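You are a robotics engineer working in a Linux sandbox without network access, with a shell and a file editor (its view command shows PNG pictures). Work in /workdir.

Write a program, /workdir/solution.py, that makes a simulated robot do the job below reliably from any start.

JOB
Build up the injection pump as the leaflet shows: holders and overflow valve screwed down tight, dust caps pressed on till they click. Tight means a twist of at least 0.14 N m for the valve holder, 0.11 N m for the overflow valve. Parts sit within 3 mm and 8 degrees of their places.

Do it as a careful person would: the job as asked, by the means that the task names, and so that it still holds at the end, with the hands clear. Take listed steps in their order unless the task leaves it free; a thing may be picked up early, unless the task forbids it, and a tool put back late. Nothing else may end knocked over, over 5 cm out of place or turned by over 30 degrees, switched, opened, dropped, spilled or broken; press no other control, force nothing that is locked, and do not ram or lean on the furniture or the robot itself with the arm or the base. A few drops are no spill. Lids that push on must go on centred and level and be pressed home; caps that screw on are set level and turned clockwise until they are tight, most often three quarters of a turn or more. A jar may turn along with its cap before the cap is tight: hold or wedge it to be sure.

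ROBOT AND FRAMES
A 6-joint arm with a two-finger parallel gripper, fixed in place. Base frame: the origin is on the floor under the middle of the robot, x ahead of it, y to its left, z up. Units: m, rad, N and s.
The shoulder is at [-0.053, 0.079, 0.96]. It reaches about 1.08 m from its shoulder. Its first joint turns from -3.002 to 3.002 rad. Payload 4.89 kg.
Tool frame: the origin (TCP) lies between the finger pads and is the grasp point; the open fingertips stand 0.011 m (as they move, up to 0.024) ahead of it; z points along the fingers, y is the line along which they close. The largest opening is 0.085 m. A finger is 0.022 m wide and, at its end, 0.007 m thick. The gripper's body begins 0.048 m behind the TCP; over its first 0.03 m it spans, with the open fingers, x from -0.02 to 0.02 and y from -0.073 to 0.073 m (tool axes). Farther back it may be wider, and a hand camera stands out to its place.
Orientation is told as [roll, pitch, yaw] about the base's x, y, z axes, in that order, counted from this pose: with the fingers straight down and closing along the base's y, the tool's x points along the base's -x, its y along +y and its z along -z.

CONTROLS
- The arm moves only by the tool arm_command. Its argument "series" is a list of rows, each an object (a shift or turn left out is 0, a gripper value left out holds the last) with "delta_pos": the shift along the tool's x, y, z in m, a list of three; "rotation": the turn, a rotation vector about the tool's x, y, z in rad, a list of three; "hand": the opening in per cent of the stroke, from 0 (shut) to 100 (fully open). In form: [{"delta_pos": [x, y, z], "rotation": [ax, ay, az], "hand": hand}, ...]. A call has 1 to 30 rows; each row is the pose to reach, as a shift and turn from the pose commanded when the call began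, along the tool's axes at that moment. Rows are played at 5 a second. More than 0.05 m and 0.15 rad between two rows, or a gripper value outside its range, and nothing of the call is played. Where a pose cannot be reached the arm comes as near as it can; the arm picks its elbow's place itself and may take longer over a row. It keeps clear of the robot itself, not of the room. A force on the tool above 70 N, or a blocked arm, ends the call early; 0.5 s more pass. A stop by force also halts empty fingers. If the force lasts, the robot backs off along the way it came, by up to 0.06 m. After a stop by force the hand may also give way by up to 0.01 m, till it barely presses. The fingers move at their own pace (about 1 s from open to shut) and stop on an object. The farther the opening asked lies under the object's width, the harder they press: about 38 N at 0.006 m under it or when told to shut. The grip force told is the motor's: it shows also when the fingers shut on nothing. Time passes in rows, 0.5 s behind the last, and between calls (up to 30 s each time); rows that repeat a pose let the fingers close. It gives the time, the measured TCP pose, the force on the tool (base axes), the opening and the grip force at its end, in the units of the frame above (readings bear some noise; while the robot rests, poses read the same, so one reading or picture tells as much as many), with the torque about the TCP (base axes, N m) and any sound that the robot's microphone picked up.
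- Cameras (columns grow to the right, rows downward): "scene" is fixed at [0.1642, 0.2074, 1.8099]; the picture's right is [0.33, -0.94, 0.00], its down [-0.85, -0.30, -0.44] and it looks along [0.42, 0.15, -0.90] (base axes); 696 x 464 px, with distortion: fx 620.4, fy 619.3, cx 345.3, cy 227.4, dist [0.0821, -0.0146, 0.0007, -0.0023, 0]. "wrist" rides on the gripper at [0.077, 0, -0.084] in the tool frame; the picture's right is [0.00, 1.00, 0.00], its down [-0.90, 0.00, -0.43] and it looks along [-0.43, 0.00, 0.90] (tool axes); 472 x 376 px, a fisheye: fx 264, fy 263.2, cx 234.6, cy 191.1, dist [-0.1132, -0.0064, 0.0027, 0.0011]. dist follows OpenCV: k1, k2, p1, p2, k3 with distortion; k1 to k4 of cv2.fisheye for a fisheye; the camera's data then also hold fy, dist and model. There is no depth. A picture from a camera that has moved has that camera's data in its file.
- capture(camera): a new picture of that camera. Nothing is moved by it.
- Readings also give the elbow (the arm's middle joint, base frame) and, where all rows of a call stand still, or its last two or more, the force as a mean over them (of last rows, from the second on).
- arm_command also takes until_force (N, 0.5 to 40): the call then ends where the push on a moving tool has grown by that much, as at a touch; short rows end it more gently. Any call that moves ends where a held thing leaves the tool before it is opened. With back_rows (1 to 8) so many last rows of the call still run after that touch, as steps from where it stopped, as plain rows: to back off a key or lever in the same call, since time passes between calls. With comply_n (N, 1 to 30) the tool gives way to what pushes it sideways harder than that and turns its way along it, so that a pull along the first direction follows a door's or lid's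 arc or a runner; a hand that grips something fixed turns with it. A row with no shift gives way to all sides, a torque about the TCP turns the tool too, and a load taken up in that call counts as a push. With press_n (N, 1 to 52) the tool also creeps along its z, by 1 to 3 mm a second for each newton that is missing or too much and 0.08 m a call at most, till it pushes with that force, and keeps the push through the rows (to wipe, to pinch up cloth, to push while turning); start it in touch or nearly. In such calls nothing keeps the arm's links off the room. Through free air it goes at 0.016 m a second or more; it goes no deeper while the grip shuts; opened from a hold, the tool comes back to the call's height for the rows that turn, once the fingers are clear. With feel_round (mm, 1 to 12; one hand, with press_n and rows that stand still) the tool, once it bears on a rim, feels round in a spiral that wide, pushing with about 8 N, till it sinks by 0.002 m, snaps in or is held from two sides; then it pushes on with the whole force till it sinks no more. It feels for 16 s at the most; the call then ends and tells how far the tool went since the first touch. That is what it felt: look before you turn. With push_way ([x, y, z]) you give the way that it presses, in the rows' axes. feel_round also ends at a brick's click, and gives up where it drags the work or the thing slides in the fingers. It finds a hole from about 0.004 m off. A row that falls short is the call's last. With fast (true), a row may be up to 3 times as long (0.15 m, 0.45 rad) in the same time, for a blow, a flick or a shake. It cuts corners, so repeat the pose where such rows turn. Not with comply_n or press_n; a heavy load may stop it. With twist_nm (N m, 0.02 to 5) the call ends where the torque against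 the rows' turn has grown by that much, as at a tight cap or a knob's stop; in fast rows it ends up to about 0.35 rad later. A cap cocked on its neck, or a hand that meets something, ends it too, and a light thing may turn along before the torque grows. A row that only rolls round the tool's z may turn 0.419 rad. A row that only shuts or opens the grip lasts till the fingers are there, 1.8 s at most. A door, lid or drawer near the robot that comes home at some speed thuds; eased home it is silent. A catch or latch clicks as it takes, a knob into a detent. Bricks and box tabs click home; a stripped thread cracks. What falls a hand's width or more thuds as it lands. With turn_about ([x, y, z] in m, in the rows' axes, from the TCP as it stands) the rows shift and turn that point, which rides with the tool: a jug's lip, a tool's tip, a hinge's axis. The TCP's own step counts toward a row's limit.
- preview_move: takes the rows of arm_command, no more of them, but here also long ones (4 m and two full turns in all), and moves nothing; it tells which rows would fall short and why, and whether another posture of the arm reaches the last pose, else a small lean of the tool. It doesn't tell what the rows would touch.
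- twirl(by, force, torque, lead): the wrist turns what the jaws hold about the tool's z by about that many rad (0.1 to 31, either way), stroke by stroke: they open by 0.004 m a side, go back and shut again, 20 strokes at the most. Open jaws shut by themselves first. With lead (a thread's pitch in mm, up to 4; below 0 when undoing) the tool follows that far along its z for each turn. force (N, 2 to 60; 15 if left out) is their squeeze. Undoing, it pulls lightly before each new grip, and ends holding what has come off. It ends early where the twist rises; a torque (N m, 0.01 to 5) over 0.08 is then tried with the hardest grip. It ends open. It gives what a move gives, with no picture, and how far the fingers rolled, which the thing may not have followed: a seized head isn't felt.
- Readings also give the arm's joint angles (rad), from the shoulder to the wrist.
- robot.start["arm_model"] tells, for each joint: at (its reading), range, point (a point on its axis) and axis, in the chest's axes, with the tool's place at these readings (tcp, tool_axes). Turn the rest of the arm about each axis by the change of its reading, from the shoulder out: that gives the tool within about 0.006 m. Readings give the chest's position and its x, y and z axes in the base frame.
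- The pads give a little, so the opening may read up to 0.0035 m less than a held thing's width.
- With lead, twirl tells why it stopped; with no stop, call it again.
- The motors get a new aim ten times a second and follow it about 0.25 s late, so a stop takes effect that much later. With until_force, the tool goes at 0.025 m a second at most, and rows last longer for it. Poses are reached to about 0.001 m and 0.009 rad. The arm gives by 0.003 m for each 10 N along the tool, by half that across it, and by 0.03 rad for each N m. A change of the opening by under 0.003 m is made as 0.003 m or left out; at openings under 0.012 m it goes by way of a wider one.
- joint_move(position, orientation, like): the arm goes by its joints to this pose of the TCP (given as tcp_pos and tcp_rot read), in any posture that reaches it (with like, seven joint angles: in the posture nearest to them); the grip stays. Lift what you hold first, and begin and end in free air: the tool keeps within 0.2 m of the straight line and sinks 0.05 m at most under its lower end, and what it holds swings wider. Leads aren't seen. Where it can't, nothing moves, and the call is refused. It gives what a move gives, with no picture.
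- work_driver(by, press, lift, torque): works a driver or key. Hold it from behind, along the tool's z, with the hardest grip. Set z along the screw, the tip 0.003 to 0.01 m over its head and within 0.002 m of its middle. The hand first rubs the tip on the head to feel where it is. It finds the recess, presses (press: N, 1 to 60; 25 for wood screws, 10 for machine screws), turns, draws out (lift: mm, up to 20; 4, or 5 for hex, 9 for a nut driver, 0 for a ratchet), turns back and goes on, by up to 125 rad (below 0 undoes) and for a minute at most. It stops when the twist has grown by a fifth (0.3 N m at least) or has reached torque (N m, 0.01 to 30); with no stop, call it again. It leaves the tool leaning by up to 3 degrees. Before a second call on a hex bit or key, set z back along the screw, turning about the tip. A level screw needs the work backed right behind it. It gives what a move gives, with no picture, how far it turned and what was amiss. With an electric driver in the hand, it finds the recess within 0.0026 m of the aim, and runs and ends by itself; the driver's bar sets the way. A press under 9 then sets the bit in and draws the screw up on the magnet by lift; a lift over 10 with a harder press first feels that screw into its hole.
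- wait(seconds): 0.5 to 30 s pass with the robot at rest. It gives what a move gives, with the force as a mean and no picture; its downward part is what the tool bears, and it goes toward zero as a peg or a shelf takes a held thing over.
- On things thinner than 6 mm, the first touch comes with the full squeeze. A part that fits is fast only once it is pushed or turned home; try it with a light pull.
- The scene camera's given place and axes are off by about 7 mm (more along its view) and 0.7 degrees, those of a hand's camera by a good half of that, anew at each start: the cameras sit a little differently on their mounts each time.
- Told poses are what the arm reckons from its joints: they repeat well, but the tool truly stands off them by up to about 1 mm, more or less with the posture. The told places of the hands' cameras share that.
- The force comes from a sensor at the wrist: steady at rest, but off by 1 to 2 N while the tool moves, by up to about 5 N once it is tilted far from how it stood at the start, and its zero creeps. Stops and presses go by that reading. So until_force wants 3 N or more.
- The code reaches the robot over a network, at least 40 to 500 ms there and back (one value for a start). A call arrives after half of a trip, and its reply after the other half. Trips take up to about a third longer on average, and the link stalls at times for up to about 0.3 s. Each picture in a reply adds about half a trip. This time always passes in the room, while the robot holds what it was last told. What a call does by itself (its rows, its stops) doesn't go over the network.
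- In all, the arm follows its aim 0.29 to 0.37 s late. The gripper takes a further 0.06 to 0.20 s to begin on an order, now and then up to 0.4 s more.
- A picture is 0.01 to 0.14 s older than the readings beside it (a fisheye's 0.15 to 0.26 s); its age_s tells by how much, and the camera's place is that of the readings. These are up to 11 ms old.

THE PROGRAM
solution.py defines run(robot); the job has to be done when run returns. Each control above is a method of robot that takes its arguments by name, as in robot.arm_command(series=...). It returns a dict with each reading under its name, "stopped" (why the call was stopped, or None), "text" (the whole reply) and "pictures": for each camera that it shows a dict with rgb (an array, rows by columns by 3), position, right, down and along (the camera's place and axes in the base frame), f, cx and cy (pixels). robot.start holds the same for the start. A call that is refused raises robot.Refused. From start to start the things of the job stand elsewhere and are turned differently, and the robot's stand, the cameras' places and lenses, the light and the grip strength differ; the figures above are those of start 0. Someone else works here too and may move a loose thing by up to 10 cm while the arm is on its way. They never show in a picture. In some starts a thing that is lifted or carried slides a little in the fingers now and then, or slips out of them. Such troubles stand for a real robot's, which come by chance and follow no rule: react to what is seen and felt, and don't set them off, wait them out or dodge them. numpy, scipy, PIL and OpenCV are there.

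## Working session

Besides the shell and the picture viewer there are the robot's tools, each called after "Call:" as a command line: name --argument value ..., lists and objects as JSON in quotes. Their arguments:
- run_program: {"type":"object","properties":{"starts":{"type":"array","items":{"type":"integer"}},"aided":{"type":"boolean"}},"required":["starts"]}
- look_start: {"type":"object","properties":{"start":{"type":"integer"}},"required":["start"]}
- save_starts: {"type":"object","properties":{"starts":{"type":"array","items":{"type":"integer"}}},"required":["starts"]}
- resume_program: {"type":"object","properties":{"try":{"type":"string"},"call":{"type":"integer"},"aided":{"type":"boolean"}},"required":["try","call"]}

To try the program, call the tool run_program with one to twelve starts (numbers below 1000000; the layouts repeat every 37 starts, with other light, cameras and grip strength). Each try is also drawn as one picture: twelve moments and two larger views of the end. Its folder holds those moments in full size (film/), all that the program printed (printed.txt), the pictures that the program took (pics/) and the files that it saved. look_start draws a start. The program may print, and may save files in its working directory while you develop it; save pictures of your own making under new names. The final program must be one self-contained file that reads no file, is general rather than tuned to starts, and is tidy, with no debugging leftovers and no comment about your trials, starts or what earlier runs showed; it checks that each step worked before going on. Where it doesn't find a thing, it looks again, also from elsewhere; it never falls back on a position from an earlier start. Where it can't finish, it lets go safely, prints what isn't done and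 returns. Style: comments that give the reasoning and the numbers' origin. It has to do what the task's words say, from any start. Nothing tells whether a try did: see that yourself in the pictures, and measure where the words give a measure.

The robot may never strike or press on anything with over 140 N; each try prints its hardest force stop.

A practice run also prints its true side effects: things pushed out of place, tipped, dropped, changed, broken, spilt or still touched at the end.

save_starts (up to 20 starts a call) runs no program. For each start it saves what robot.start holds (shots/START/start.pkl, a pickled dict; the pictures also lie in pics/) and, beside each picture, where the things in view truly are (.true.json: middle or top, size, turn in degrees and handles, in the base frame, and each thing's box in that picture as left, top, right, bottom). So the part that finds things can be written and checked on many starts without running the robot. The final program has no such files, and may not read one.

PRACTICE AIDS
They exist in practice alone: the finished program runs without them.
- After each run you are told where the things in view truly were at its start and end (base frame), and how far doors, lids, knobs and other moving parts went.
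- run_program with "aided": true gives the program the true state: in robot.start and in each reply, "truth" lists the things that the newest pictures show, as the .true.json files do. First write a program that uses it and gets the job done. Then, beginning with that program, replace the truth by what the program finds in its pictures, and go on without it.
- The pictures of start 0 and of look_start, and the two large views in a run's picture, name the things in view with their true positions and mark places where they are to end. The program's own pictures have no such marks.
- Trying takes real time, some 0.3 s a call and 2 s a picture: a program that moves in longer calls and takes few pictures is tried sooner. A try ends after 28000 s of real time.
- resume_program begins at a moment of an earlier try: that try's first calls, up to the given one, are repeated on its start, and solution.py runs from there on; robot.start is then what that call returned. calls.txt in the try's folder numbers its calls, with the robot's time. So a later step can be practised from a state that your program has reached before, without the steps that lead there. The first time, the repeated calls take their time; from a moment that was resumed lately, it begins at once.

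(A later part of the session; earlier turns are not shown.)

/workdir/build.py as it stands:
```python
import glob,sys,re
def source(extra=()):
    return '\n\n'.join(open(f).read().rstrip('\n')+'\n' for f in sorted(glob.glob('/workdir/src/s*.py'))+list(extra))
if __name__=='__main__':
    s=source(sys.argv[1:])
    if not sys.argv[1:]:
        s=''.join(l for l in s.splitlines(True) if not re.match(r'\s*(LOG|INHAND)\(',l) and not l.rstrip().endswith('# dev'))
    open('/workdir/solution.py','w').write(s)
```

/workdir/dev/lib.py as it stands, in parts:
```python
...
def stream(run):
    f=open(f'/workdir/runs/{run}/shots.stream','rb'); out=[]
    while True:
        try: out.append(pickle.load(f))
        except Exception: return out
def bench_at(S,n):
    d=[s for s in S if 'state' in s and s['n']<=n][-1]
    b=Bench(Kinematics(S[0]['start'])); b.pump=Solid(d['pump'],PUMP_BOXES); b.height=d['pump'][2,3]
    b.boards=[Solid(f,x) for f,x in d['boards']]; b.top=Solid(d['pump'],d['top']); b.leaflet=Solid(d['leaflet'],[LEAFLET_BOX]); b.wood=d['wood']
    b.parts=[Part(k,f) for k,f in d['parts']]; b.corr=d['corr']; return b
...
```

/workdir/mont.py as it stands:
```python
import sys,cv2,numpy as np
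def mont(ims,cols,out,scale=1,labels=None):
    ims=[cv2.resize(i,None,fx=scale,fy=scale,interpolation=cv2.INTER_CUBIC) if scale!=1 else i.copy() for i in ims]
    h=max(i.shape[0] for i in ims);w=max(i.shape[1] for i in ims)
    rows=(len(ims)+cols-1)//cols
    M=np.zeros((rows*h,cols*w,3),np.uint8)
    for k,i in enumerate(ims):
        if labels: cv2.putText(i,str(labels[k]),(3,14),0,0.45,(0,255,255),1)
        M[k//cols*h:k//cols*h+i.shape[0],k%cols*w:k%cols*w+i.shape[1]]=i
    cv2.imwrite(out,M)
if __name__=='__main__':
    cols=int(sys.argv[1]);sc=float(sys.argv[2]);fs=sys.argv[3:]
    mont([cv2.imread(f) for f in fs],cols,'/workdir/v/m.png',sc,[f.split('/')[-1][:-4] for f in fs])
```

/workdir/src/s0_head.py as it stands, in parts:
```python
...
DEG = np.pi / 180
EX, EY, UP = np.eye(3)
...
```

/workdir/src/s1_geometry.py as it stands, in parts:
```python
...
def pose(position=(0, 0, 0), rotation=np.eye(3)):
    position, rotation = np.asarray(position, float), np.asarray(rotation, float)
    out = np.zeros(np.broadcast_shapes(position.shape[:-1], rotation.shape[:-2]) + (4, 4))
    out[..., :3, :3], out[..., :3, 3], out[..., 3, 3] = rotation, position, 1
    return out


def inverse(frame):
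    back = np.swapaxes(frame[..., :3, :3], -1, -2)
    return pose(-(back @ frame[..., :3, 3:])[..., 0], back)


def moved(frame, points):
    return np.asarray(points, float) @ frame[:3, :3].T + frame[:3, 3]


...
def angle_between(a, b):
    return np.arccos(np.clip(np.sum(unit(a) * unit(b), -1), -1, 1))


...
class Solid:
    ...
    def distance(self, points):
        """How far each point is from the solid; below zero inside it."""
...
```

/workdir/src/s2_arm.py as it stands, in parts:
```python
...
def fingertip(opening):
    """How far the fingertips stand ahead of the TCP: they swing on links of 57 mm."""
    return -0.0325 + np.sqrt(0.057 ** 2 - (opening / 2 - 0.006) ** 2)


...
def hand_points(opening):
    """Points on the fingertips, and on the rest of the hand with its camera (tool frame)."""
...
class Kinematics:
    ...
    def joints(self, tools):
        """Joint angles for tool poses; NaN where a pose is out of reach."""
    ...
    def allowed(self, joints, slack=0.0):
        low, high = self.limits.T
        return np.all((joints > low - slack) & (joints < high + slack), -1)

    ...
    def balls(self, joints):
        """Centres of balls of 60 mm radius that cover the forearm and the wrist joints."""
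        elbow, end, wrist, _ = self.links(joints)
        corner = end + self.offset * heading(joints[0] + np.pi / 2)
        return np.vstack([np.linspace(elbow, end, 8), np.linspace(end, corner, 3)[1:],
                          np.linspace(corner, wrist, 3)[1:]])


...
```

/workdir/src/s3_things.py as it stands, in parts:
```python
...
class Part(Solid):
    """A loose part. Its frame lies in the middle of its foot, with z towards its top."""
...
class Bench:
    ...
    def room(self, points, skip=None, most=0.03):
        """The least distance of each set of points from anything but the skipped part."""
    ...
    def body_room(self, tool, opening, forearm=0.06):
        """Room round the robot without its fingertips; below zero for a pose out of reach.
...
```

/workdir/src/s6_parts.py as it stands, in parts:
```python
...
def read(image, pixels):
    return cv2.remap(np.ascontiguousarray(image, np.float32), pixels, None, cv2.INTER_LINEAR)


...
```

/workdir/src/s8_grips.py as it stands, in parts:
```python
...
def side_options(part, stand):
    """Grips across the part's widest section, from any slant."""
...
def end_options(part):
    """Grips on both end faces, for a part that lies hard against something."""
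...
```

```bash
cd /workdir && sed -n 330,560p src/s9_job.py
```

```text
            axes = self.outward(index) @ leaning(lean)
            tool = pose(self.bench.port(index) + height * UP - axes @ point(lean), axes)
            if self.kinematics.joints(tool)[2] > elbow:
                return lean
        raise GiveUp("the pump is out of reach")

    def over_port(self, index, height, point):
        """The tool pose that has a point of the tool's frame so high over a port."""
        axes = self.outward(index) @ leaning(self.lean_at(index))
        return pose(self.bench.port(index) + height * UP - axes @ point, axes)

    def height_of(self, point, index):
        return moved(self.arm.tool, point)[2] - self.bench.port(index)[2]

    def insert(self, index):
        """Lower the carried part into or onto a port till it rests on its seat."""
        kind, foot = self.load.kind, self.load.frame[:3, 3]
        seat, rim = SEATS[kind][0] * MM, top_height(BENEATH.get(kind))
        above = self.over_port(index, rim + 5 * MM, foot)
        # A part that slips should fall a short way, and on the bare bench. So it is carried low,
        # and it comes over the pump only at the end, from the front.
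        front = shifted(above, -0.11 * self.bench.pump.frame[:3, 1])
        front[2, 3] = self.cruising(front)
        if self.room_at(front) > 15 * MM:
            self.travel(front)
        self.travel(shifted(above, 0.02 * UP))
        self.check_load()
        if not self.creep(above, slowly=3 * MM):
            self.arm.settle(above)
            self.creep(self.over_port(index, seat - 1.5 * MM, foot), slowly=0.05, force=7.0)
        LOG('insert', kind, index, 0, 'short of seat %.1f' % ((self.height_of(foot, index) - seat) * 1000))
        if self.holding() and self.height_of(foot, index) > seat + 1.5 * MM:
            # The part bears on a rim, so the hand feels round for the way in.
            self.push(8, [self.arm.tool] * 5, feel_round=3)
            LOG('insert', kind, index, 3, 'short of seat %.1f' % ((self.height_of(foot, index) - seat) * 1000))
        self.check_load()
        # A thread has to be at its start. Other parts are 9 mm or more too high on a rim, and
        # from less they drop home. One that sank 3 mm aside has turned in the fingers or slid off.
        aside = np.hypot(*(moved(self.arm.tool, foot) - self.bench.port(index))[:2])
        short = self.height_of(foot, index) - seat
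        if aside > 3 * MM or short > (1.5 if kind in TORQUES else 6) * MM:
            raise Trouble(f"the {NAMES[kind]} did not go in")

    def feel_top(self, kind, index):
        """Touch what stands in a port with the shut fingers; gives its height over the pump."""
        tip, rim = touch_point(self.lean_at(index)), top_height(BENEATH.get(kind))
        above = self.over_port(index, rim + PROFILES[kind][-1][1] * MM + 5 * MM, tip)
        if self.arm.tool[2, 3] < above[2, 3]:
            self.rise(above[2, 3] - self.arm.tool[2, 3])
        self.travel(above)
        self.arm.set_fingers(0)
        # Go slowly from just above where the part is hoped to be.
        for low in (top_height(kind) - 3 * MM, -2 * MM):
            if self.creep(self.over_port(index, low, tip), slowly=8 * MM):
                break
        LOG('top', kind, index, '%.1f want %.1f' % ((self.height_of(tip, index) - self.bias()) * 1000, top_height(kind) * 1000), 'bias %.1f' % (self.bias() * 1000))
        return self.height_of(tip, index) - self.bias()

    def straddle(self, kind, index):
        """Bring the open fingers down round the hexagon of a part that stands in its port."""
        opening = widest_section(kind)[2] / 0.866 + 8 * MM
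        tip = fingertip(opening) * UP
        self.rise(0.03)
        self.travel(self.over_port(index, top_height(kind, home=False) + 8 * MM, tip), opening)
        if self.creep(self.over_port(index, 12 * MM, tip), slowly=0):
            raise Trouble(f"the fingers do not get round the {NAMES[kind]}")

    def screw(self, index, turns, torque):
        """Twirl the part between the fingers by each of the angles; gives what stopped that."""
        def tilt(angle):
            pads = pose(moved(self.arm.tool, 0.018 * UP))
            swing = pose(rotation=turn(-angle * self.outward(index)[:, 1]))
            if angle:
                self.arm.go(pads @ swing @ inverse(pads) @ self.arm.tool)

        # The hand rolls about its own axis, so at a far port it stands as upright as it can.
        spare = self.lean_at(index) - self.lean_at(index, 0.036, lambda _: np.zeros(3), 0.19)
        if spare and self.load is not None:
            self.let_go()
        self.load = stopped = None
        tilt(-spare)
        for by in turns:
            # Both threads advance about 2 mm a turn.
            stopped = stopped or self.arm.order(self.robot.twirl, by=by, force=15, torque=torque,
                                                lead=2 * np.sign(by))
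        if turns[0] < 0:
            self.arm.set_fingers(self.arm.opening + 8 * MM)      # undoing may end in a hold
        tilt(spare)
        LOG('twirl', stopped, 'lean %.1f - %.1f' % (self.lean_at(index) / DEG, spare / DEG))
        return stopped

    def tighten(self, kind, index):
        """Screw the part down; tells whether the wrist felt the torque."""
        if self.load is None:
            self.straddle(kind, index)
        # The threads are some 22 rad long, more than one call does. Beyond 28 rad the
        # fingertips, which follow the thread, would come down on the pump.
        return "torque asked for" in str(self.screw(index, (19, 9), TORQUES[kind]))

    def press_cap(self):
        """With the shut fingers on the cap, press ever harder; tells whether it clicked.

        Push fits take 5 to 45 N, and the arm can press with 52 N.
        """
        for force in (12, 22, 32, 42, 52):
            if not self.arm.clicked:
                self.push(force, [self.arm.tool] * 8)
                LOG('press', force, self.arm.clicked)
        return self.arm.clicked

    def take_out(self, kind, index, top):
        """Take a part that sits wrongly in a port back to the bench."""
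        if kind in TORQUES:
            self.straddle(kind, index)
            self.screw(index, (-19, -19), 2 * TORQUES[kind])
            top = self.feel_top(kind, index)
            if top < top_height(kind, home=False) - 2 * MM:
                raise Trouble(f"the {NAMES[kind]} is still in its thread")
        self.rise(0.02)
        width, heights = MOUNTING_GRIPS[kind]
        foot = top - PROFILES[kind][-1][1] * MM
        height = max(foot + heights[0] * MM, 2 * MM) + corner_drop(self.lean_at(index))
        tool = self.over_port(index, height, fingertip(width * MM) * UP)
        part = Part(kind, pose(self.bench.port(index) + foot * UP))
        grip = Grip(part, tool, width * MM, (width + 14) * MM, None)
        self.travel(pose([*tool[:2, 3], self.arm.tool[2, 3]], tool[:3, :3]), grip.opening)
        self.take(grip)
        self.put_down()

    def mount(self, kind, index):
        """Do one step of the leaflet. What comes next is told by the height felt at the port."""
        empty, home = top_height(BENEATH.get(kind)), top_height(kind)
        set_in = top_height(kind, home=False)
        bare, fastened, efforts, troubles = True, False, 0, []
        for _ in range(36):
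            try:
                self.recover()
                if bare:
                    if not self.fetch(kind, self.lean_at(index)):
                        continue
                    bare = fastened = self.arm.clicked = False
                    self.insert(index)
                    if kind in TORQUES:
                        fastened = self.tighten(kind, index)
                    else:
                        self.let_go()
                top = self.feel_top(kind, index)
                fast = fastened or set_in == home or (kind == "cap" and self.arm.clicked)
                bare = top < empty + 2 * MM
                # The first part to go in is a valve, which is either home or far from it.
                if fast and not bare and abs(top - home) < (2.5 if self.too_high else 4) * MM:
                    self.too_high.append(top + self.bias() - home)
                    part = Part(kind, pose(self.bench.port(index) + SEATS[kind][1] * MM * UP))
                    self.mounted[kind, index] = part
                    self.bench.parts.append(part)
                    return self.rise(0.03)
                if bare:
                    self.rise(0.03)
                elif not fast and top < set_in + 2.5 * MM and efforts < 3:
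                    efforts += 1
                    fastened = self.press_cap() if kind == "cap" else self.tighten(kind, index)
                else:
                    fastened, self.arm.clicked, efforts = False, False, 0
                    self.take_out(kind, index, top)
            except Trouble as trouble:
                if str(trouble) not in troubles:
                    print(f"{name_of(kind, index)}: {trouble}")
                LOG('TROUBLE', trouble)
                troubles.append(str(trouble))
                # When much goes wrong, what is known of the bench may be out of date.
                self.search_due |= len(troubles) % 4 == 0
                self.back_off()
        raise GiveUp(f"too many attempts went wrong with the {name_of(kind, index)}")

    def get_ready(self):
        for _ in range(3):
            try:
                return self.survey(self.measure_pump())
            except Trouble as trouble:
                print(trouble)
                self.back_off()
        raise GiveUp("the pump could not be measured")

    def retire(self):
        """Put down what is still in the hand, and end high over the bench."""
        for attempt in range(4):
            try:
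                if self.load is not None and attempt < 2:
                    self.put_down()
                elif self.load is not None:
                    # There is no way to a free spot, so the part is set on what is beneath it.
                    tool = self.arm.tool
                    self.creep(shifted(tool, (self.bench.height - tool[2, 3]) * UP))
                    self.let_go()
                    self.rise(CLEAR)
                return self.travel(self.raised(self.arm.tool, self.bench.height + 0.3), NARROW)
            except Trouble:
                self.back_off()


def run(robot):
    fitter = Fitter(robot)
    try:
        fitter.get_ready()
        for kind, index in STEPS:
            fitter.mount(kind, index)
    except GiveUp as reason:
        print(f"Stopping: {reason}.")
    finally:
        fitter.retire()
        left = [name_of(*step) for step in STEPS if step not in fitter.mounted]
        print(f"Not done: {', '.join(left)}." if left else "The pump is built up.")
```

```bash
cd /workdir && cat src/s7_moves.py; cat dev/lib.py; cat dev/ed.py
```

```text
# ---------------------------------------------------------------------------------------------
# Getting about and looking.
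# ---------------------------------------------------------------------------------------------

NARROW = 0.03            # the fingers' opening while the empty hand travels and looks
CLEAR = 0.045            # no loose part stands higher, not even a valve on a board (40 mm)


def upright(tool):
    """The pose with the lean taken out of it."""
    z = tool[:3, 2]
    return pose(tool[:3, 3], turn(unit(np.cross(z, -UP)) * angle_between(z, -UP)) @ tool[:3, :3])


def tool_turns(leans, sides, spins):
    """Tool orientations: each lean from the vertical, to each side, at each spin; and the leans."""
    swings = [lean * heading(side) for lean in leans
              for side in np.arange(sides if lean else 1) * 2 * np.pi / sides]
    spun = turn(np.arange(spins)[:, None] * 2 * np.pi / spins * UP) @ TOOL_DOWN
    return ((turn(swings)[:, None] @ spun).reshape(-1, 3, 3),
            np.repeat(np.linalg.norm(swings, axis=1), spins))


class Mover:
    """Moves the hand about the bench without touching anything, and takes pictures."""

    def __init__(self, robot):
        self.robot = robot
        self.arm = Arm(robot)
        self.kinematics = self.arm.kinematics
        self.bench = Bench(self.kinematics)
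        self.correction = np.zeros(6)
        self.load = None                 # the carried part, with its frame in the tool's frame

    def shoot(self):
        return View(self.arm.picture(), self.arm.opening, self.correction)

    def room_at(self, tool, opening=None, **options):
        opening = self.arm.opening if opening is None else opening
        return self.bench.hand_room(tool, opening, self.load, **options)

    def raised(self, tools, height):
        """The poses lifted to a height, and drawn towards the robot if the reach needs that."""
        lifted = shifted(tools, np.maximum(0, height - tools[..., 2, 3])[..., None] * UP)
        inward = unit((self.kinematics.base - tools[..., :3, 3]) * [1, 1, 0])
        for _ in range(60):
            within = self.kinematics.joints(lifted)[..., 2:3] > self.kinematics.limits[2, 0]
            if within.all():
                break
            lifted = shifted(lifted, 5 * MM * inward * ~within)
        return lifted

    def cruising(self, tool):
        """The least height for travel, at which the hand clears any loose part, known or not.

        A part is carried no higher than that, since it bounces the farther the deeper it falls.
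        """
        if self.load is None:
            return self.bench.height + CLEAR + 0.065       # the fingertips, with 40 mm to spare
        points = np.vstack([self.load.points(), hand_points(round(self.arm.opening, 3))[0]])
        return self.bench.height + CLEAR - (points @ tool[2, :3]).min()

    def swing(self, corners, step, step_turn):
        """Poses on a way on which all joints turn evenly from corner to corner.

        Such a way cannot leave the arm's reach; where it would sag, it is lifted.
        """
        path = []
        for start, end in zip(corners, corners[1:]):
            first, last = self.kinematics.joints(np.array([start, end]))
            count, excess = 1, np.inf
            while excess > 1 and count < 400:
                leg = self.raised(self.kinematics.links(np.linspace(first, last, count + 1))[3],
                                  np.linspace(start[2, 3], end[2, 3], count + 1))
                steps = inverse(leg[:-1]) @ leg[1:]
                excess = max(np.linalg.norm(steps[:, :3, 3], axis=1).max() / step,
                             np.linalg.norm(turn_of(steps[:, :3, :3]), axis=1).max() / step_turn)
                count = int(np.ceil(count * max(excess, 1)))
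            path += list(leg[1:])
        return path

    def detours(self, goal):
        """Corners by which a part can go round the pump rather than high over it: they lie on a
        lane 0.15 m in front of it, well away from the bench's edge."""
        pump, start = self.bench.pump.frame, self.arm.tool
        halfway = self.kinematics.links(self.kinematics.joints(np.array([start, goal])).mean(0))[3]
        first, second = (shifted(tool, -((inverse(pump) @ tool)[1, 3] + 0.15) * pump[:3, 1])
                         for tool in (start, halfway))
        return [second], [first], [first, second]

    def route(self, goal, opening=None):
        """The lowest free way up, across and down to the goal, as its corners; or None."""
        start = self.arm.tool

        def room(tool):
            return self.room_at(tool, opening, forearm=0.04)

        def free(tool):
            # 15 mm of room; less only over and close by an end that has less itself.
            needed = min(little + 0.15 * np.linalg.norm((tool - end)[:3, 3] * [1, 1, 0.1])
                         for end, little in ends)
            return room(tool) > np.clip(needed, -0.5, 15 * MM) - MM

        ends = [(tool, 0.6 * room(tool)) for tool in (start, goal)]
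        extras = np.array([0, 15, 30, 50, 75, 110, 160, 220, 290]) * MM
        ways = [*itertools.product(extras, [[], *(self.detours(goal) if self.load else [])]),
                # A leaning hand may swing its camera into the forearm; an upright one cannot.
                *itertools.product(extras, [[upright(start), upright(goal)]])]
        for extra, between in ways:
            corners = [self.raised(tool, self.cruising(tool) + extra)
                       for tool in (start, *between, goal)]
            if np.isnan(self.kinematics.joints(np.array(corners))).any():
                continue
            path = [*self.swing(corners, 0.02, 0.1), *line(start, corners[0], 0.015),
                    *line(corners[-1], goal, 0.015)]
            if all(map(free, path[::4])) and all(map(free, path)):
                return corners
        return None

    def travel(self, goal, opening=None, corners=None):
        """Go to a pose in free air, setting the empty fingers on the way."""
        opening = opening if self.load is None else None
        corners = corners or self.route(goal, max(self.arm.opening, opening or 0))
        if corners is None:
            raise Trouble("no free way to the next pose")
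        first, last = corners[0], corners[-1]
        # The arm follows late and cuts corners, so a corner's pose is given twice. A part is
        # carried at 0.15 m a second, so that it would not fly far if it slipped.
        path = [*line(self.arm.tool, first), first] if first[2, 3] > self.arm.tool[2, 3] else []
        path += [*self.swing(corners, 0.045 if self.load is None else 0.03, 0.14), last]
        stopped = self.arm.play(path, opening=opening)
        distance, angle = gap_between(self.arm.tool, goal)
        if not stopped and (distance > 3 * MM or angle > 0.02):
            stopped = self.arm.play([*line(self.arm.tool, goal, 0.03), goal])
        distance, angle = gap_between(self.arm.tool, goal)
        if stopped or distance > 8 * MM or angle > 0.05:
            raise Trouble(f"the arm did not get to its goal ({stopped or 'out of reach'})")

    def look(self, target, distance, awkward, leans=(0, 15, 30, 45), ups=(-3, 10, 22, 30)):
        """Take a picture of a point from about that distance.

        awkward(directions) rates the directions from the point to the camera; ups are the
        angles above the picture's middle at which the point may appear (the fingers are below).
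        """
        turns, lean = tool_turns(np.array(leans) * DEG, 8, 16)
        options = []
        for up, aside, farther in itertools.product(ups, (0, -18, 18), (1, 1.2, 1.5, 1.9)):
            ray = CAMERA_MOUNT[:3, :3] @ unit([np.tan(aside * DEG), -np.tan(up * DEG), 1])
            back = -turns @ ray
            tools = pose(target + back * distance * farther - turns @ CAMERA_MOUNT[:3, 3], turns)
            joints = self.kinematics.joints(tools)
            wrist_way = np.abs(joints[:, 5] - self.kinematics.joints(self.arm.tool)[5])
            cost = (awkward(back) + lean / (30 * DEG) + 0.3 * np.nan_to_num(wrist_way)
                    + 0.2 * np.abs(joints[:, 5]) + abs(aside) / 60 + 4 * (farther - 1))
            good = self.kinematics.allowed(joints) & (back[:, 2] > 0.2)
            options += zip(cost[good], tools[good])
        options.sort(key=lambda option: option[0])
        blocked = 0
        for _, tool in options[:2500]:
            sight = np.linspace(target, moved(tool, CAMERA_MOUNT[:3, 3]), 24)[3:]
            if any(solid.distance(sight).min() < 6 * MM for solid in self.bench.fixtures()):
                continue
            opening = max(self.arm.opening, NARROW)
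            if self.room_at(tool, opening) < 18 * MM:
                continue
            corners = self.route(tool, opening)
            if corners:
                self.travel(tool, NARROW, corners)
                return self.shoot()
            blocked += 1
            if blocked > 8:
                break
        raise Trouble("no place to look from")

    def look_from(self, target, direction, distance, **options):
        return self.look(target, distance,
                         lambda back: (angle_between(back, direction) / (12 * DEG)) ** 2, **options)

    def creep(self, goal, slowly=8 * MM, force=4.0):
        """Go straight to a pose, or till something resists; tells whether anything did.

        A stop takes 0.3 s and the arm gives 0.3 mm a newton. So at 5 mm a second, on the last
        stretch, the push grows by only some 5 N more; at 15 mm a second by 15 N.
        """
        way = goal[:3, 3] - self.arm.tool[:3, 3]
        path = [self.arm.tool]
        if np.linalg.norm(way) > slowly + MM:
            path += list(line(path[0], shifted(goal, -slowly * unit(way)), 3 * MM))
        return bool(self.arm.play([*path[1:], *line(path[-1], goal, MM)], until_force=force))

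    def push(self, force, path, **options):
        """Press straight down all through the poses."""
        down = (-UP @ self.arm.tool[:3, :3]).tolist()
        self.arm.play(path, press_n=force, push_way=down, **options)

    def rise(self, by):
        self.arm.go(self.raised(self.arm.tool, self.arm.tool[2, 3] + by), 0.02)

    def find_pump(self):
        """Look round from high above the bench till the pump shows, then go closer."""
        base, here = self.kinematics.base, self.arm.tool[:3, 3]
        bearing = np.arctan2(*(here - base)[1::-1])
        sides = sorted(np.arange(-1.5, 1.6, 0.5), key=lambda side: abs(side - bearing / 2))
        for radius, side in itertools.product((0.68, 0.54, 0.76), sides):
            # The hand leans outwards, so that its fingers hide nothing within the arm's reach.
            axes = turn(side * UP) @ leaning(12 * DEG)
            self.travel(pose(base + radius * heading(side) + 0.17 * UP, axes), NARROW)
            pump = spot_pump(self.shoot(), self.bench.height)
            if pump is None:
                continue
            # A second picture from closer by must show the same row.
            middle = moved(pump, [0.025, 0, PUMP_TOP])
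            axes = turn(np.arctan2(*(middle - base)[1::-1]) * UP) @ TOOL_DOWN
            self.travel(self.raised(pose(middle + 0.04 * axes[:, 0], axes), middle[2] + 0.17))
            view = self.shoot()
            pump = spot_pump(view, pump[2, 3])
            if pump is None or np.linalg.norm(moved(pump, [0.025, 0, PUMP_TOP]) - middle) > 0.04:
                continue
            # The small port marks the drive end.
            other_way = pump @ pose([PORT_X[0] + PORT_X[-1], 0, 0], turn(np.pi * UP))
            scores = [match_rims(view, frame, 4)[3] for frame in (pump, other_way)]
            if max(scores) > 0.5:
                return (pump, other_way)[int(np.argmax(scores))], view
        raise Trouble("the pump was not found")

    def set_pump(self, frame):
        self.bench.pump = Solid(frame, PUMP_BOXES)
        self.bench.height = frame[2, 3]

    def measure_pump(self):
        """Find the pump and calibrate the camera on it."""
        pump, view = self.find_pump()
        self.set_pump(pump)
        # Till the leaflet has been measured, keep out of all the room behind the pump.
        self.bench.leaflet = Solid(pump @ pose([0, 0.06, 0], turn(-24 * DEG * EX)),
                                   [(-350, 350, 0, 200, 0, 310)])
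        views, middle = [view], moved(pump, [0.025, 0, PUMP_TOP])
        # Turning the hand about the vertical shows the mount's error across the tool; leaning
        # it shows the error along the tool.
        for spin, lean, distance in ((0, -25, 0.17), (0, 0, 0.16), (70, 0, 0.17), (140, 0, 0.17),
                                     (70, 22, 0.17), (-70, 22, 0.17), (-140, 0, 0.17),
                                     (-70, 0, 0.17)):
            axes = pump[:3, :3] @ turn((90 + spin) * DEG * UP) @ leaning(-lean * DEG)
            tool = pose(middle - axes @ moved(CAMERA_MOUNT, distance * UP), axes)
            if self.room_at(tool) > 15 * MM and self.route(tool, NARROW):
                self.travel(tool)
                views.append(self.shoot())
        self.correction, pump, miss = calibrate(views, pump, self.correction)
        if len(views) < 5 or miss > 0.6:
            raise Trouble("the camera could not be calibrated on the pump")
        self.set_pump(pump)
        return views
import pickle,sys,glob,os,time
sys.path.insert(0,'/workdir')
import build
exec(build.source(),globals())
from mont import mont
np.set_printoptions(precision=4,suppress=True,linewidth=200)
def load(run):
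    d=pickle.load(open(run+'/shots.pkl','rb'))
    for s in d['shots']: s['view']=View(s['pic'],s['opening'],d.get('corr',np.zeros(6)))
    return d
def crop(view,X,half=40,scale=4,img=None):
    u,v=view.project(np.array(X,float))
    M=np.array([[scale,0,(half-u)*scale],[0,scale,(half-v)*scale]])
    im=np.ascontiguousarray(view.rgb[...,::-1]) if img is None else img
    return cv2.warpAffine(im,M,(int(2*half*scale),int(2*half*scale)),flags=cv2.INTER_CUBIC),M
def poly(im,view,P,col,M=None):
    uv=view.project(np.asarray(P))
    if M is not None: uv=uv@M[:,:2].T+M[:,2]
    if np.abs(uv).max()<5000: cv2.polylines(im,[np.int32(np.round(uv*16))],False,col,1,cv2.LINE_AA,4)
TNAMES={'delivery valve':'valve','delivery spring':'spring','valve holder':'holder','dust cap':'cap','overflow valve':'overflow','overflow valve (banjo bolt)':'overflow'}
def truth_frame(t):
    R=turn(t['yaw']*DEG*UP)@turn(t['tilt']*DEG*EX)
    if t['tilt']>20: R=R@turn(90*DEG*UP)
    else: R=R@turn(30*DEG*UP)
    return pose(np.array(t['centre'])-R[:,2]*t['size'][2]/2,R)
def LOG(*a): pass
def stream(run):
    f=open(f'/workdir/runs/{run}/shots.stream','rb'); out=[]
    while True:
        try: out.append(pickle.load(f))
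        except Exception: return out
def bench_at(S,n):
    d=[s for s in S if 'state' in s and s['n']<=n][-1]
    b=Bench(Kinematics(S[0]['start'])); b.pump=Solid(d['pump'],PUMP_BOXES); b.height=d['pump'][2,3]
    b.boards=[Solid(f,x) for f,x in d['boards']]; b.top=Solid(d['pump'],d['top']); b.leaflet=Solid(d['leaflet'],[LEAFLET_BOX]); b.wood=d['wood']
    b.parts=[Part(k,f) for k,f in d['parts']]; b.corr=d['corr']; return b
def view_at(run,S,n):
    s=[s for s in S if 'pic' in s and s['n']==n][0]; corr=[x for x in S if 'state' in x][-1]['corr']
    k=[x['n'] for x in S if 'pic' in x].index(n)
    rgb=cv2.imread(sorted(glob.glob(f'/workdir/runs/{run}/pics/*_wrist.png'),key=lambda p:int(os.path.basename(p).split('_')[0]))[k+1])[...,::-1]
    v=View(dict(s['pic'],rgb=rgb),s['opening'],corr); v.truth=s['truth']; return v
def tool_at(run,n):
    import re
    for l in open(f'/workdir/runs/{run}/log.txt'):
        if l.startswith(f'{n} ['):
            p=eval(re.search(r'tcp_pos=(\[.*?\])',l)[1]); r=eval(re.search(r'tcp_rot=(\[.*?\])',l)[1])
            return pose(p,Rotation.from_euler('xyz',r).as_matrix()@TOOL_DOWN)
def overlay(view,part,half=45,scale=2.2):
    im,M=crop(view,part.middle,half,scale)
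    for rim in view.project(moved(part.frame,rims_of(part.kind))):
        uv=rim@M[:,:2].T+M[:,2]; cv2.polylines(im,[cv2.convexHull(np.int32(uv*16))],True,(255,0,255),1,cv2.LINE_AA,4)
    return im
def try_drag(b,p):
    try: return choose_drag(b,p)
    except Trouble: return None
def sub(path, old, new):
    path='/workdir/src/'+path; s=open(path).read()
    assert s.count(old)==1,(path,s.count(old),old[:60])
    open(path,'w').write(s.replace(old,new))
def between(path, a, b, new):
    path='/workdir/src/'+path; s=open(path).read()
    assert s.count(a)==1,(path,s.count(a),a); i=s.index(a); j=s.index(b,i) if b else len(s)
    open(path,'w').write(s[:i]+new+s[j:])
```

```bash
cd /workdir && ls runs/017_start83 | head -20; cat runs/017_start83/printed.txt | cut -c1-200 | head -40; echo; cat runs/017_start82/printed.txt | cut -c1-200 | head -40; cat dev/rec2.py
```

```text
calls.txt
film
film.png
log.txt
pics
printed.txt
shots.stream
solution.py
spring 4: there is no room to take the spring
Stopping: too many attempts went wrong with the spring 4.
Not done: spring 4, valve holder 1, valve holder 2, valve holder 3, valve holder 4, overflow valve, dust cap 1, dust cap 2, dust cap 3, dust cap 4.
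real 2066 cpu 578 rss 294

delivery valve 4: the arm did not get to its goal (stopped in row 19: the held thing left the tool; the commanded pose is now the measured one)
delivery valve 4: there is no room to take the delivery valve
Stopping: too many attempts went wrong with the delivery valve 4.
Not done: delivery valve 4, spring 1, spring 2, spring 3, spring 4, valve holder 1, valve holder 2, valve holder 3, valve holder 4, overflow valve, dust cap 1, dust cap 2, dust cap 3, dust cap 4.
real 2192 cpu 550 rss 282
# development only: logs every call
import pickle, time, traceback, os, resource
np.set_printoptions(precision=4,suppress=True,linewidth=200)
TN={'delivery valve':'valve','delivery spring':'spring','valve holder':'holder','dust cap':'cap','overflow valve':'overflow'}
class Rec:
    def __init__(s,robot):
        s.robot=robot; s.start=robot.start; s.Refused=robot.Refused; s.truth=robot.start.get('truth'); s.log=open('log.txt','w'); s.n=0; s.last=robot.start; s.t0=time.time(); s.f=open('shots.stream','wb')
    def __getattr__(s,name):
        def call(**kw):
            t=time.time(); o=getattr(s.robot,name)(**kw); s.n+=1
            if name=='capture':
                s.truth=o.get('truth'); p=o['pictures'][kw['camera']]
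                pickle.dump(dict(n=s.n,pic={k:v for k,v in p.items() if k!='rgb'},truth=o.get('truth'),opening=s.last['opening']),s.f); s.f.flush(); txt=''
            else:
                s.last=o
                skip=('text','truth','pictures','joint angles','elbow',"joints allow a turn about the tool's z of",'chest position','chest axes','torque','mean force')
                txt=' '.join(f'{k}={v}' for k,v in o.items() if k not in skip and v is not None and not k.startswith('stopped in')).replace('the force on the tool changed by as much as was asked; the commanded pose now lies on the row\'s line, as far along as the tool got','FORCE')
            a={k:(v if k!='series' else (len(v),v[0].get('hand') and round(v[0]['hand']*.85,1))) for k,v in kw.items()}
            s.log.write(f'{s.n} [{time.time()-s.t0:.0f}] {name} {list(a.values())} -> {txt}\n'); s.log.flush()
            return o
        return call
REC=FIT=None
def LOG(*a):
    if REC: REC.log.write('# '+' '.join(str(x) for x in a)+'\n'); REC.log.flush()
def nearest_truth(part):
    T=[t for t in REC.truth or [] if TN.get(t['name'])==part.kind]
    return min(T,key=lambda t:np.linalg.norm(t['centre']-part.middle),default=None)
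def INHAND(f):
    if REC.truth is None: return
    f.shoot(); p=Part(f.load.kind,f.arm.tool@f.load.frame); t=nearest_truth(p)
    if t: LOG('inhand',p.kind,'err',((t['centre']-p.middle)@f.arm.tool[:3,:3]*1000).round(1),'tilt',t['tilt'],'exp %.0f'%(angle_between(p.axis,UP)/DEG),'open',f.arm.opening)
def state(tag):
    b=FIT.bench
    pickle.dump(dict(state=tag,n=REC.n,corr=FIT.correction,pump=b.pump.frame,boards=[(B.frame,B.boxes/MM) for B in b.boards],top=b.top and b.top.boxes/MM,leaflet=b.leaflet.frame,parts=[(p.kind,p.frame) for p in b.parts],wood=b.wood,mounted=list(FIT.mounted)),REC.f); REC.f.flush()
def wrap(cls,name,after):
    old=getattr(cls,name)
    def new(self,*a,**k):
        r=old(self,*a,**k); after(self,r,*a); return r
    setattr(cls,name,new)
def _insp(self,r,*a):
    t=nearest_truth(r)
    LOG('inspected',r.kind,r.middle,'tilt %.0f'%(angle_between(r.axis,UP)/DEG),*(('err',((r.middle-t['centre'])*1000).round(1),'true tilt',t['tilt']) if t else ()))
wrap(Finder,'inspect',_insp)
wrap(Finder,'refresh',lambda s,r,*a:(state('refresh'),LOG('loose',''.join(sorted(p.kind[0] for p in s.loose_parts())))))
wrap(Fitter,'mount',lambda s,r,*a:LOG('MOUNTED',*a,'clock',REC.last['clock']))
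_init=Fitter.__init__
def _new(self,robot):
    global FIT; _init(self,robot); FIT=self
Fitter.__init__=_new
_run=run
def run(robot):
    global REC
    REC=Rec(robot); pickle.dump(dict(start={k:v for k,v in robot.start.items() if k!='pictures'}),REC.f)
    try: _run(REC)
    except Exception: traceback.print_exc(); LOG(traceback.format_exc())
    print('real %.0f cpu %.0f rss %.0f'%(time.time()-REC.t0,time.process_time(),resource.getrusage(resource.RUSAGE_SELF).ru_maxrss/1024))
```

```bash
cd /workdir && grep -n '^#' runs/017_start83/log.txt | grep -v '# loose' | cut -c1-150 | sed -n 1,70p
```

```text
48:# inspected valve [0.722  0.4899 0.755 ] tilt 0
49:# grip valve 0.0 True [ 0.0529  0.0305 -0.9981] 6.6 18.6 [0. 0. 1.]
53:# has_moved valve known 1.00 here 0.85 max 0.85 [-1.  -0.5  0. ]
62:# insert valve 0 0 short of seat 4.3
64:# insert valve 0 3 short of seat -1.5
70:# top valve 0 9.5 want 10.0 bias 0.0
72:# MOUNTED valve 0 clock 135.5
80:# inspected valve [0.6896 0.6341 0.7641] tilt 0
81:# grip valve 0.0 True [ 0.  0. -1.] 6.6 18.6 [0. 0. 1.]
85:# has_moved valve known 1.00 here 0.61 max 0.61 [0.5 1.  0. ]
93:# insert valve 1 0 short of seat -1.0
100:# top valve 1 10.0 want 10.0 bias -0.5
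102:# MOUNTED valve 1 clock 182.9
110:# inspected valve [0.5934 0.669  0.755 ] tilt 0
111:# grip valve 0.0 True [ 0.  0. -1.] 6.6 18.6 [0. 0. 1.]
115:# has_moved valve known 1.00 here 0.87 max 0.87 [0. 0. 0.]
123:# insert valve 2 0 short of seat -0.2
129:# top valve 2 9.9 want 10.0 bias -0.5
131:# MOUNTED valve 2 clock 229.8
140:# inspected valve [0.6849 0.8134 0.755 ] tilt 0
141:# grip valve 4.5 [-0.6088  0.     -0.7934] [ 0.4305  0.4305 -0.7934] 14.8 26.8 [0. 0. 1.]
145:# has_moved valve known 1.00 here 0.69 max 0.69 [ 0.5 -1.5  0. ]
151:# put down at 0.0
161:# inspected valve [0.6576 0.4652 0.755 ] tilt 0
162:# grip valve 0.0 True [ 0.  0. -1.] 6.6 18.6 [0. 0. 1.]
166:# has_moved valve known 1.00 here 0.82 max 0.82 [-0.5  0.5  0. ]
177:# insert valve 3 0 short of seat 2.9
179:# insert valve 3 3 short of seat -2.3
185:# top valve 3 10.0 want 10.0 bias -0.5
187:# MOUNTED valve 3 clock 335.7
195:# inspected spring [0.663  0.3039 0.7505] tilt 0
196:# grip spring 0.0 True [ 0.059   0.0158 -0.9981] 10.5 22.5 [0. 0. 1.]
200:# has_moved spring known 1.00 here 1.13 max 1.13 [-0.5  0.5  0. ]
211:# insert spring 0 0 short of seat 0.2
217:# top spring 0 16.9 want 17.0 bias -0.5
219:# MOUNTED spring 0 clock 380.9
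227:# inspected spring [0.7142 0.453  0.7505] tilt 0
228:# grip spring 0.0 True [ 0.  0. -1.] 10.5 22.5 [0. 0. 1.]
232:# has_moved spring known 1.00 here 1.15 max 1.15 [0. 0. 0.]
243:# insert spring 1 0 short of seat 0.0
249:# top spring 1 17.1 want 17.0 bias -0.5
251:# MOUNTED spring 1 clock 429.4
259:# inspected spring [0.6911 0.5295 0.7602] tilt 0
260:# grip spring 0.0 True [ 0.  0. -1.] 10.5 22.5 [0. 0. 1.]
264:# has_moved spring known 1.00 here 1.07 max 1.07 [-1.  0.  0.]
275:# insert spring 2 0 short of seat -0.4
281:# top spring 2 17.0 want 17.0 bias -0.5
283:# MOUNTED spring 2 clock 475.1
291:# inspected spring [0.8926 0.5936 0.7505] tilt 0
292:# TROUBLE there is no room to take the spring
301:# inspected spring [0.8919 0.5937 0.7505] tilt 0
302:# TROUBLE there is no room to take the spring
311:# inspected spring [0.8919 0.5937 0.7505] tilt 0
312:# TROUBLE there is no room to take the spring
321:# inspected spring [0.8923 0.5939 0.7505] tilt 0
322:# TROUBLE there is no room to take the spring
365:# inspected spring [0.892  0.5934 0.7505] tilt 0
366:# TROUBLE there is no room to take the spring
375:# inspected spring [0.8918 0.5936 0.7505] tilt 0
376:# TROUBLE there is no room to take the spring
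385:# inspected spring [0.8921 0.5938 0.7505] tilt 0
386:# TROUBLE there is no room to take the spring
395:# inspected spring [0.892  0.5938 0.7505] tilt 0
396:# TROUBLE there is no room to take the spring
437:# inspected spring [0.8915 0.5938 0.7505] tilt 0
438:# TROUBLE there is no room to take the spring
447:# inspected spring [0.8919 0.5938 0.7505] tilt 0
448:# TROUBLE there is no room to take the spring
457:# inspected spring [0.8921 0.5937 0.7505] tilt 0
458:# TROUBLE there is no room to take the spring
```

View /workdir/runs/017_start83/film.png

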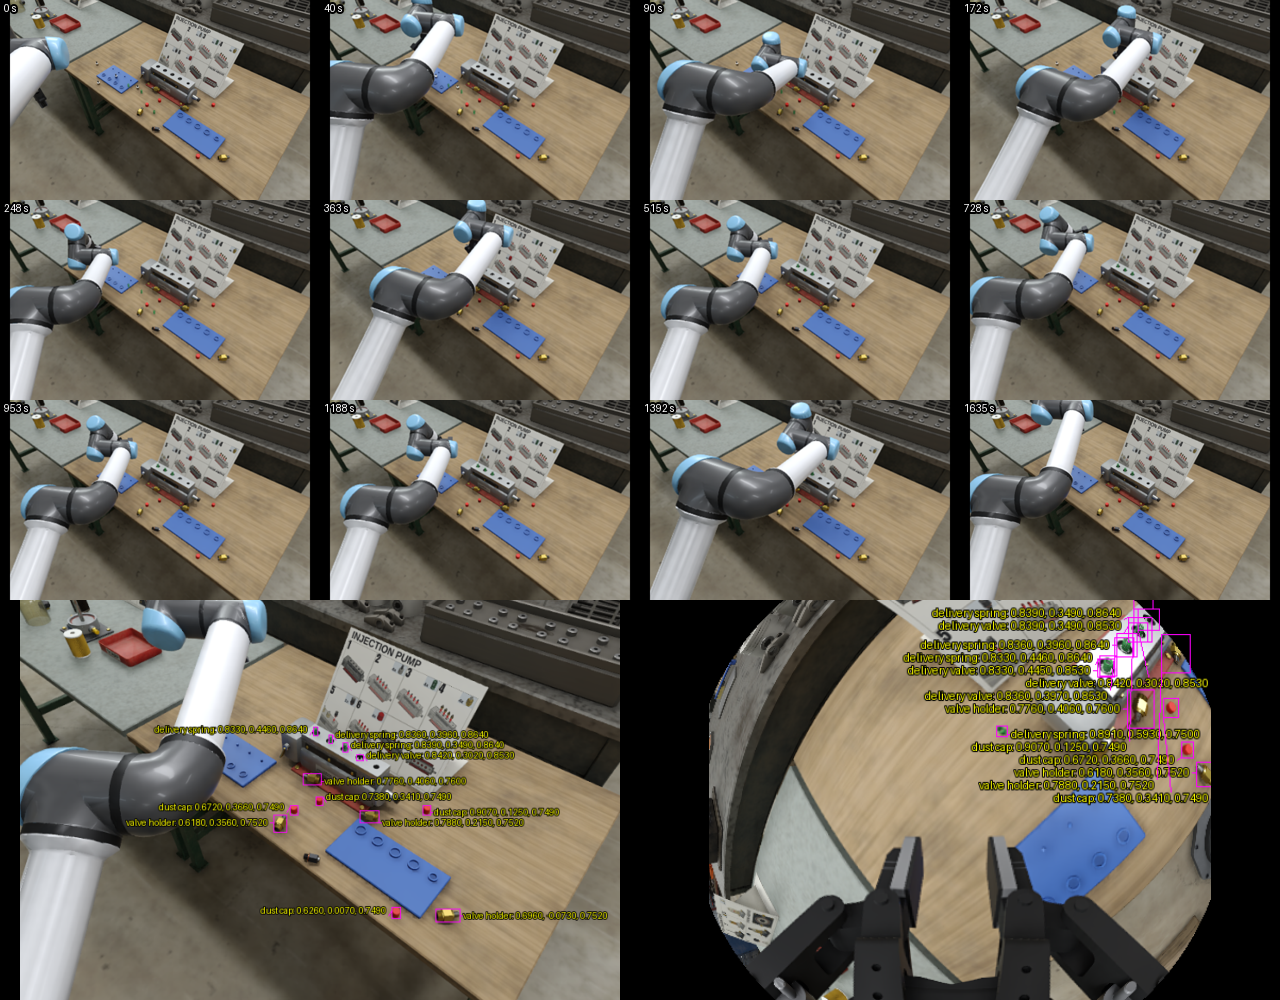

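```bash
cd /workdir && export OMP_NUM_THREADS=1 OPENBLAS_NUM_THREADS=1 && cat > dev/t50.py <<'E'
exec(open('/workdir/dev/lib.py').read())
S=stream('017_start83')
for d in [s for s in S if 'state' in s][:14]:
    print(d['n'],[(k[0],Part(k,f).middle.round(3).tolist()) for k,f in d['parts'] if k=='spring' and f[2,3]<0.8])
b=bench_at(S,260); K=b.kinematics
p=[q for q in b.parts if q.kind=='spring' and q.middle[0]>0.87][0]
print('base',K.base,'reach',np.linalg.norm((p.middle-K.base)[:2]),'pump frame',moved(inverse(b.pump.frame),p.middle),'leaflet',moved(inverse(b.pump.frame),b.leaflet.frame[:3,3]))
print(K.upper,K.fore,K.knuckle,K.tool,K.offset)
for name,opts in (('stand',list(side_options(p,True))),('lay',list(side_options(p,False))),('end',list(end_options(p)))):
    n=0; reach=0; res=[]
    for cost,axes,width,places,extra,up in opts:
        tools=pose(places-fingertip(width)*axes[:,2],axes); j=K.joints(tools); ok=K.allowed(j); n+=1
        if ok.any():
            reach+=1; t=tools[ok][np.argmax(tools[ok][:,2,3])]
            body=moved(t,hand_points(0.023)[1]); balls=K.balls(K.joints(t))
            res.append((round(angle_between(axes[:,2],-UP)/DEG),round(b.body_room(t,0.0225)*1000,1),round(b.pump.distance(body).min()*1000),round(b.leaflet.distance(body).min()*1000),round((body[:,2].min()-b.height)*1000),round((b.room(balls,most=.09)-.06)*1000),round(axes[2,1],2),round(K.joints(t)[2],2)))
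    print(name,n,reach); 
    for r in sorted(res,key=lambda r:-r[1])[:14]: print('  ',r)
E
python3 dev/t50.py
```

```text
39 [('s', [0.713, 0.452, 0.75]), ('s', [0.891, 0.595, 0.75]), ('s', [0.663, 0.303, 0.75]), ('s', [0.69, 0.53, 0.76])]
45 [('s', [0.891, 0.595, 0.75]), ('s', [0.663, 0.303, 0.75]), ('s', [0.715, 0.453, 0.75]), ('s', [0.691, 0.529, 0.76])]
69 [('s', [0.891, 0.595, 0.75]), ('s', [0.663, 0.303, 0.75]), ('s', [0.715, 0.453, 0.75]), ('s', [0.691, 0.529, 0.76])]
92 [('s', [0.891, 0.595, 0.75]), ('s', [0.663, 0.303, 0.75]), ('s', [0.715, 0.453, 0.75]), ('s', [0.691, 0.529, 0.76])]
115 [('s', [0.891, 0.595, 0.75]), ('s', [0.663, 0.303, 0.75]), ('s', [0.715, 0.453, 0.75]), ('s', [0.691, 0.529, 0.76])]
131 [('s', [0.891, 0.595, 0.75]), ('s', [0.663, 0.303, 0.75]), ('s', [0.715, 0.453, 0.75]), ('s', [0.691, 0.529, 0.76])]
157 [('s', [0.891, 0.595, 0.75]), ('s', [0.715, 0.453, 0.75]), ('s', [0.691, 0.529, 0.76]), ('s', [0.663, 0.304, 0.75])]
182 [('s', [0.891, 0.595, 0.75]), ('s', [0.691, 0.529, 0.76]), ('s', [0.714, 0.453, 0.75])]
207 [('s', [0.891, 0.595, 0.75]), ('s', [0.691, 0.53, 0.76])]
232 [('s', [0.893, 0.594, 0.75])]
239 [('s', [0.892, 0.594, 0.75])]
246 [('s', [0.892, 0.594, 0.75])]
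253 [('s', [0.892, 0.594, 0.75])]
286 [('s', [0.892, 0.593, 0.75])]
base [ 0.06   -0.0003  0.9599] reach 1.022640495929034 pump frame [-0.216   0.07    0.0105] leaflet [0.0262 0.1119 0.    ]
0.4249971898319727 0.39198920737084886 0.10000924594849604 0.24211890103403436 0.13398330601230862
stand 816 109
   (53, np.float64(1.5), 1, 91, 29, 10, np.float64(0.0), np.float64(0.31))
   (53, np.float64(-0.2), 1, 91, 9, 10, np.float64(0.0), np.float64(0.31))
   (45, np.float64(-0.4), 0, 87, 35, 15, np.float64(0.0), np.float64(0.26))
   (60, np.float64(-0.4), 3, 95, 22, 0, np.float64(0.0), np.float64(0.24))
   (45, np.float64(-0.4), 0, 87, 27, 15, np.float64(0.0), np.float64(0.26))
   (38, np.float64(-0.6), -1, 87, 32, 23, np.float64(0.0), np.float64(0.19))
   (38, np.float64(-0.6), -1, 87, 32, 23, np.float64(0.0), np.float64(0.19))
   (60, np.float64(-6.3), -6, 94, 22, 2, np.float64(0.0), np.float64(0.47))
   (53, np.float64(-6.9), -7, 90, 9, 23, np.float64(0.0), np.float64(0.49))
   (53, np.float64(-6.9), -7, 90, 29, 23, np.float64(0.0), np.float64(0.49))
   (45, np.float64(-7.5), -8, 86, 27, 19, np.float64(0.0), np.float64(0.45))
   (45, np.float64(-7.5), -8, 86, 35, 19, np.float64(0.0), np.float64(0.45))
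   (38, np.float64(-8.3), -8, 80, 40, 26, np.float64(0.0), np.float64(0.3))
   (38, np.float64(-8.3), -8, 80, 40, 26, np.float64(0.0), np.float64(0.3))
lay 489 104
   (53, np.float64(1.5), 1, 91, 29, 10, np.float64(0.0), np.float64(0.31))
   (53, np.float64(-0.2), 1, 91, 9, 10, np.float64(0.0), np.float64(0.31))
   (45, np.float64(-0.4), 0, 87, 35, 15, np.float64(0.0), np.float64(0.26))
   (60, np.float64(-0.4), 3, 95, 22, 0, np.float64(0.0), np.float64(0.24))
   (45, np.float64(-0.4), 0, 87, 27, 15, np.float64(0.0), np.float64(0.26))
   (38, np.float64(-0.6), -1, 87, 32, 23, np.float64(0.0), np.float64(0.19))
   (38, np.float64(-0.6), -1, 87, 32, 23, np.float64(0.0), np.float64(0.19))
   (60, np.float64(-6.3), -6, 94, 22, 2, np.float64(0.0), np.float64(0.47))
   (53, np.float64(-6.9), -7, 90, 9, 23, np.float64(0.0), np.float64(0.49))
   (53, np.float64(-6.9), -7, 90, 29, 23, np.float64(0.0), np.float64(0.49))
   (45, np.float64(-7.5), -8, 86, 27, 19, np.float64(0.0), np.float64(0.45))
   (45, np.float64(-7.5), -8, 86, 35, 19, np.float64(0.0), np.float64(0.45))
   (38, np.float64(-8.3), -8, 80, 40, 26, np.float64(0.0), np.float64(0.3))
   (38, np.float64(-8.3), -8, 80, 40, 26, np.float64(0.0), np.float64(0.3))
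end 0 0
```

```bash
cd /workdir && grep -n '^#' runs/017_start82/log.txt | cut -c1-150 | awk '/MOUNTED valve 2/{f=1} f' | sed -n 1,60p
```

```text
134:# MOUNTED valve 2 clock 215.1
141:# loose cccchhhhossssv
142:# inspected valve [0.7032 0.4547 0.747 ] tilt 90
143:# grip valve 10.0 [ 0. -0. -1.] [ 0.0098 -0.1302 -0.9914] 14.8 26.8 [0. 0. 1.]
147:# has_moved valve known 1.00 here 0.71 max 0.71 [0. 0. 0.]
152:# TROUBLE the arm did not get to its goal (stopped in row 19: the held thing left the tool; the commanded pose is now the measured one)
158:# loose cccchhhhossssv
165:# loose cccchhhhossssv
166:# inspected valve [0.6492 0.279  0.7463] tilt 90
173:# loose cccchhhhossssv
179:# hollow 0.03727591 None [-0.9979  0.0641  0.    ]
180:# inspected cap [0.6637 0.2547 0.7482] tilt 90
181:# TROUBLE there is no room to take the delivery valve
189:# loose cccchhhhossssv
190:# inspected valve [0.6495 0.2789 0.7465] tilt 90
197:# loose cccchhhhossssv
198:# inspected spring [0.6637 0.2839 0.7449] tilt 90
199:# TROUBLE there is no room to take the delivery valve
207:# loose cccchhhhossssv
208:# inspected valve [0.6495 0.279  0.7466] tilt 90
215:# loose cccchhhhossssv
216:# inspected holder [0.5966 0.3025 0.7511] tilt 90
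217:# grip holder 4.9 [ 0.7934  0.     -0.6088] [ 0.5013 -0.3454 -0.7934] 27.7 39.7 [0. 0. 1.]
221:# has_moved holder known 1.00 here 0.77 max 0.77 [ 1.  -0.5  0. ]
227:# put down at -0.0
237:# loose cccchhhhossssv
238:# inspected valve [0.6495 0.2791 0.7465] tilt 90
245:# loose cccchhhhossssv
251:# hollow None 0.03923142 [ 0.9972 -0.0749  0.    ]
252:# inspected cap [0.6635 0.2545 0.7489] tilt 90
253:# TROUBLE there is no room to take the delivery valve
287:# loose cccchhhhossssv
294:# loose cccchhhhossssv
295:# inspected valve [0.6498 0.2789 0.7473] tilt 90
302:# loose cccchhhhossssv
303:# inspected spring [0.6638 0.2839 0.7454] tilt 90
304:# TROUBLE there is no room to take the delivery valve
312:# loose cccchhhhossssv
313:# inspected valve [0.6496 0.2789 0.7475] tilt 90
320:# loose cccchhhhossssv
326:# hollow None 0.08356953 [ 0.9972 -0.0749  0.    ]
327:# inspected cap [0.6634 0.2546 0.7485] tilt 90
328:# TROUBLE there is no room to take the delivery valve
336:# loose cccchhhhossssv
337:# inspected valve [0.6494 0.279  0.7465] tilt 90
344:# loose cccchhhhossssv
345:# inspected spring [0.6636 0.2839 0.7457] tilt 90
346:# TROUBLE there is no room to take the delivery valve
354:# loose cccchhhhossssv
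355:# inspected valve [0.6492 0.279  0.7464] tilt 90
362:# loose cccchhhhossssv
368:# hollow 0.1064831 None [-0.9987  0.0516  0.    ]
369:# inspected cap [0.6634 0.2547 0.7485] tilt 90
370:# TROUBLE there is no room to take the delivery valve
400:# loose cccchhhhossssv
407:# loose cccchhhhossssv
408:# inspected valve [0.6492 0.279  0.747 ] tilt 90
415:# loose cccchhhhossssv
416:# inspected spring [0.6641 0.2839 0.7451] tilt 90
417:# TROUBLE there is no room to take the delivery valve
```

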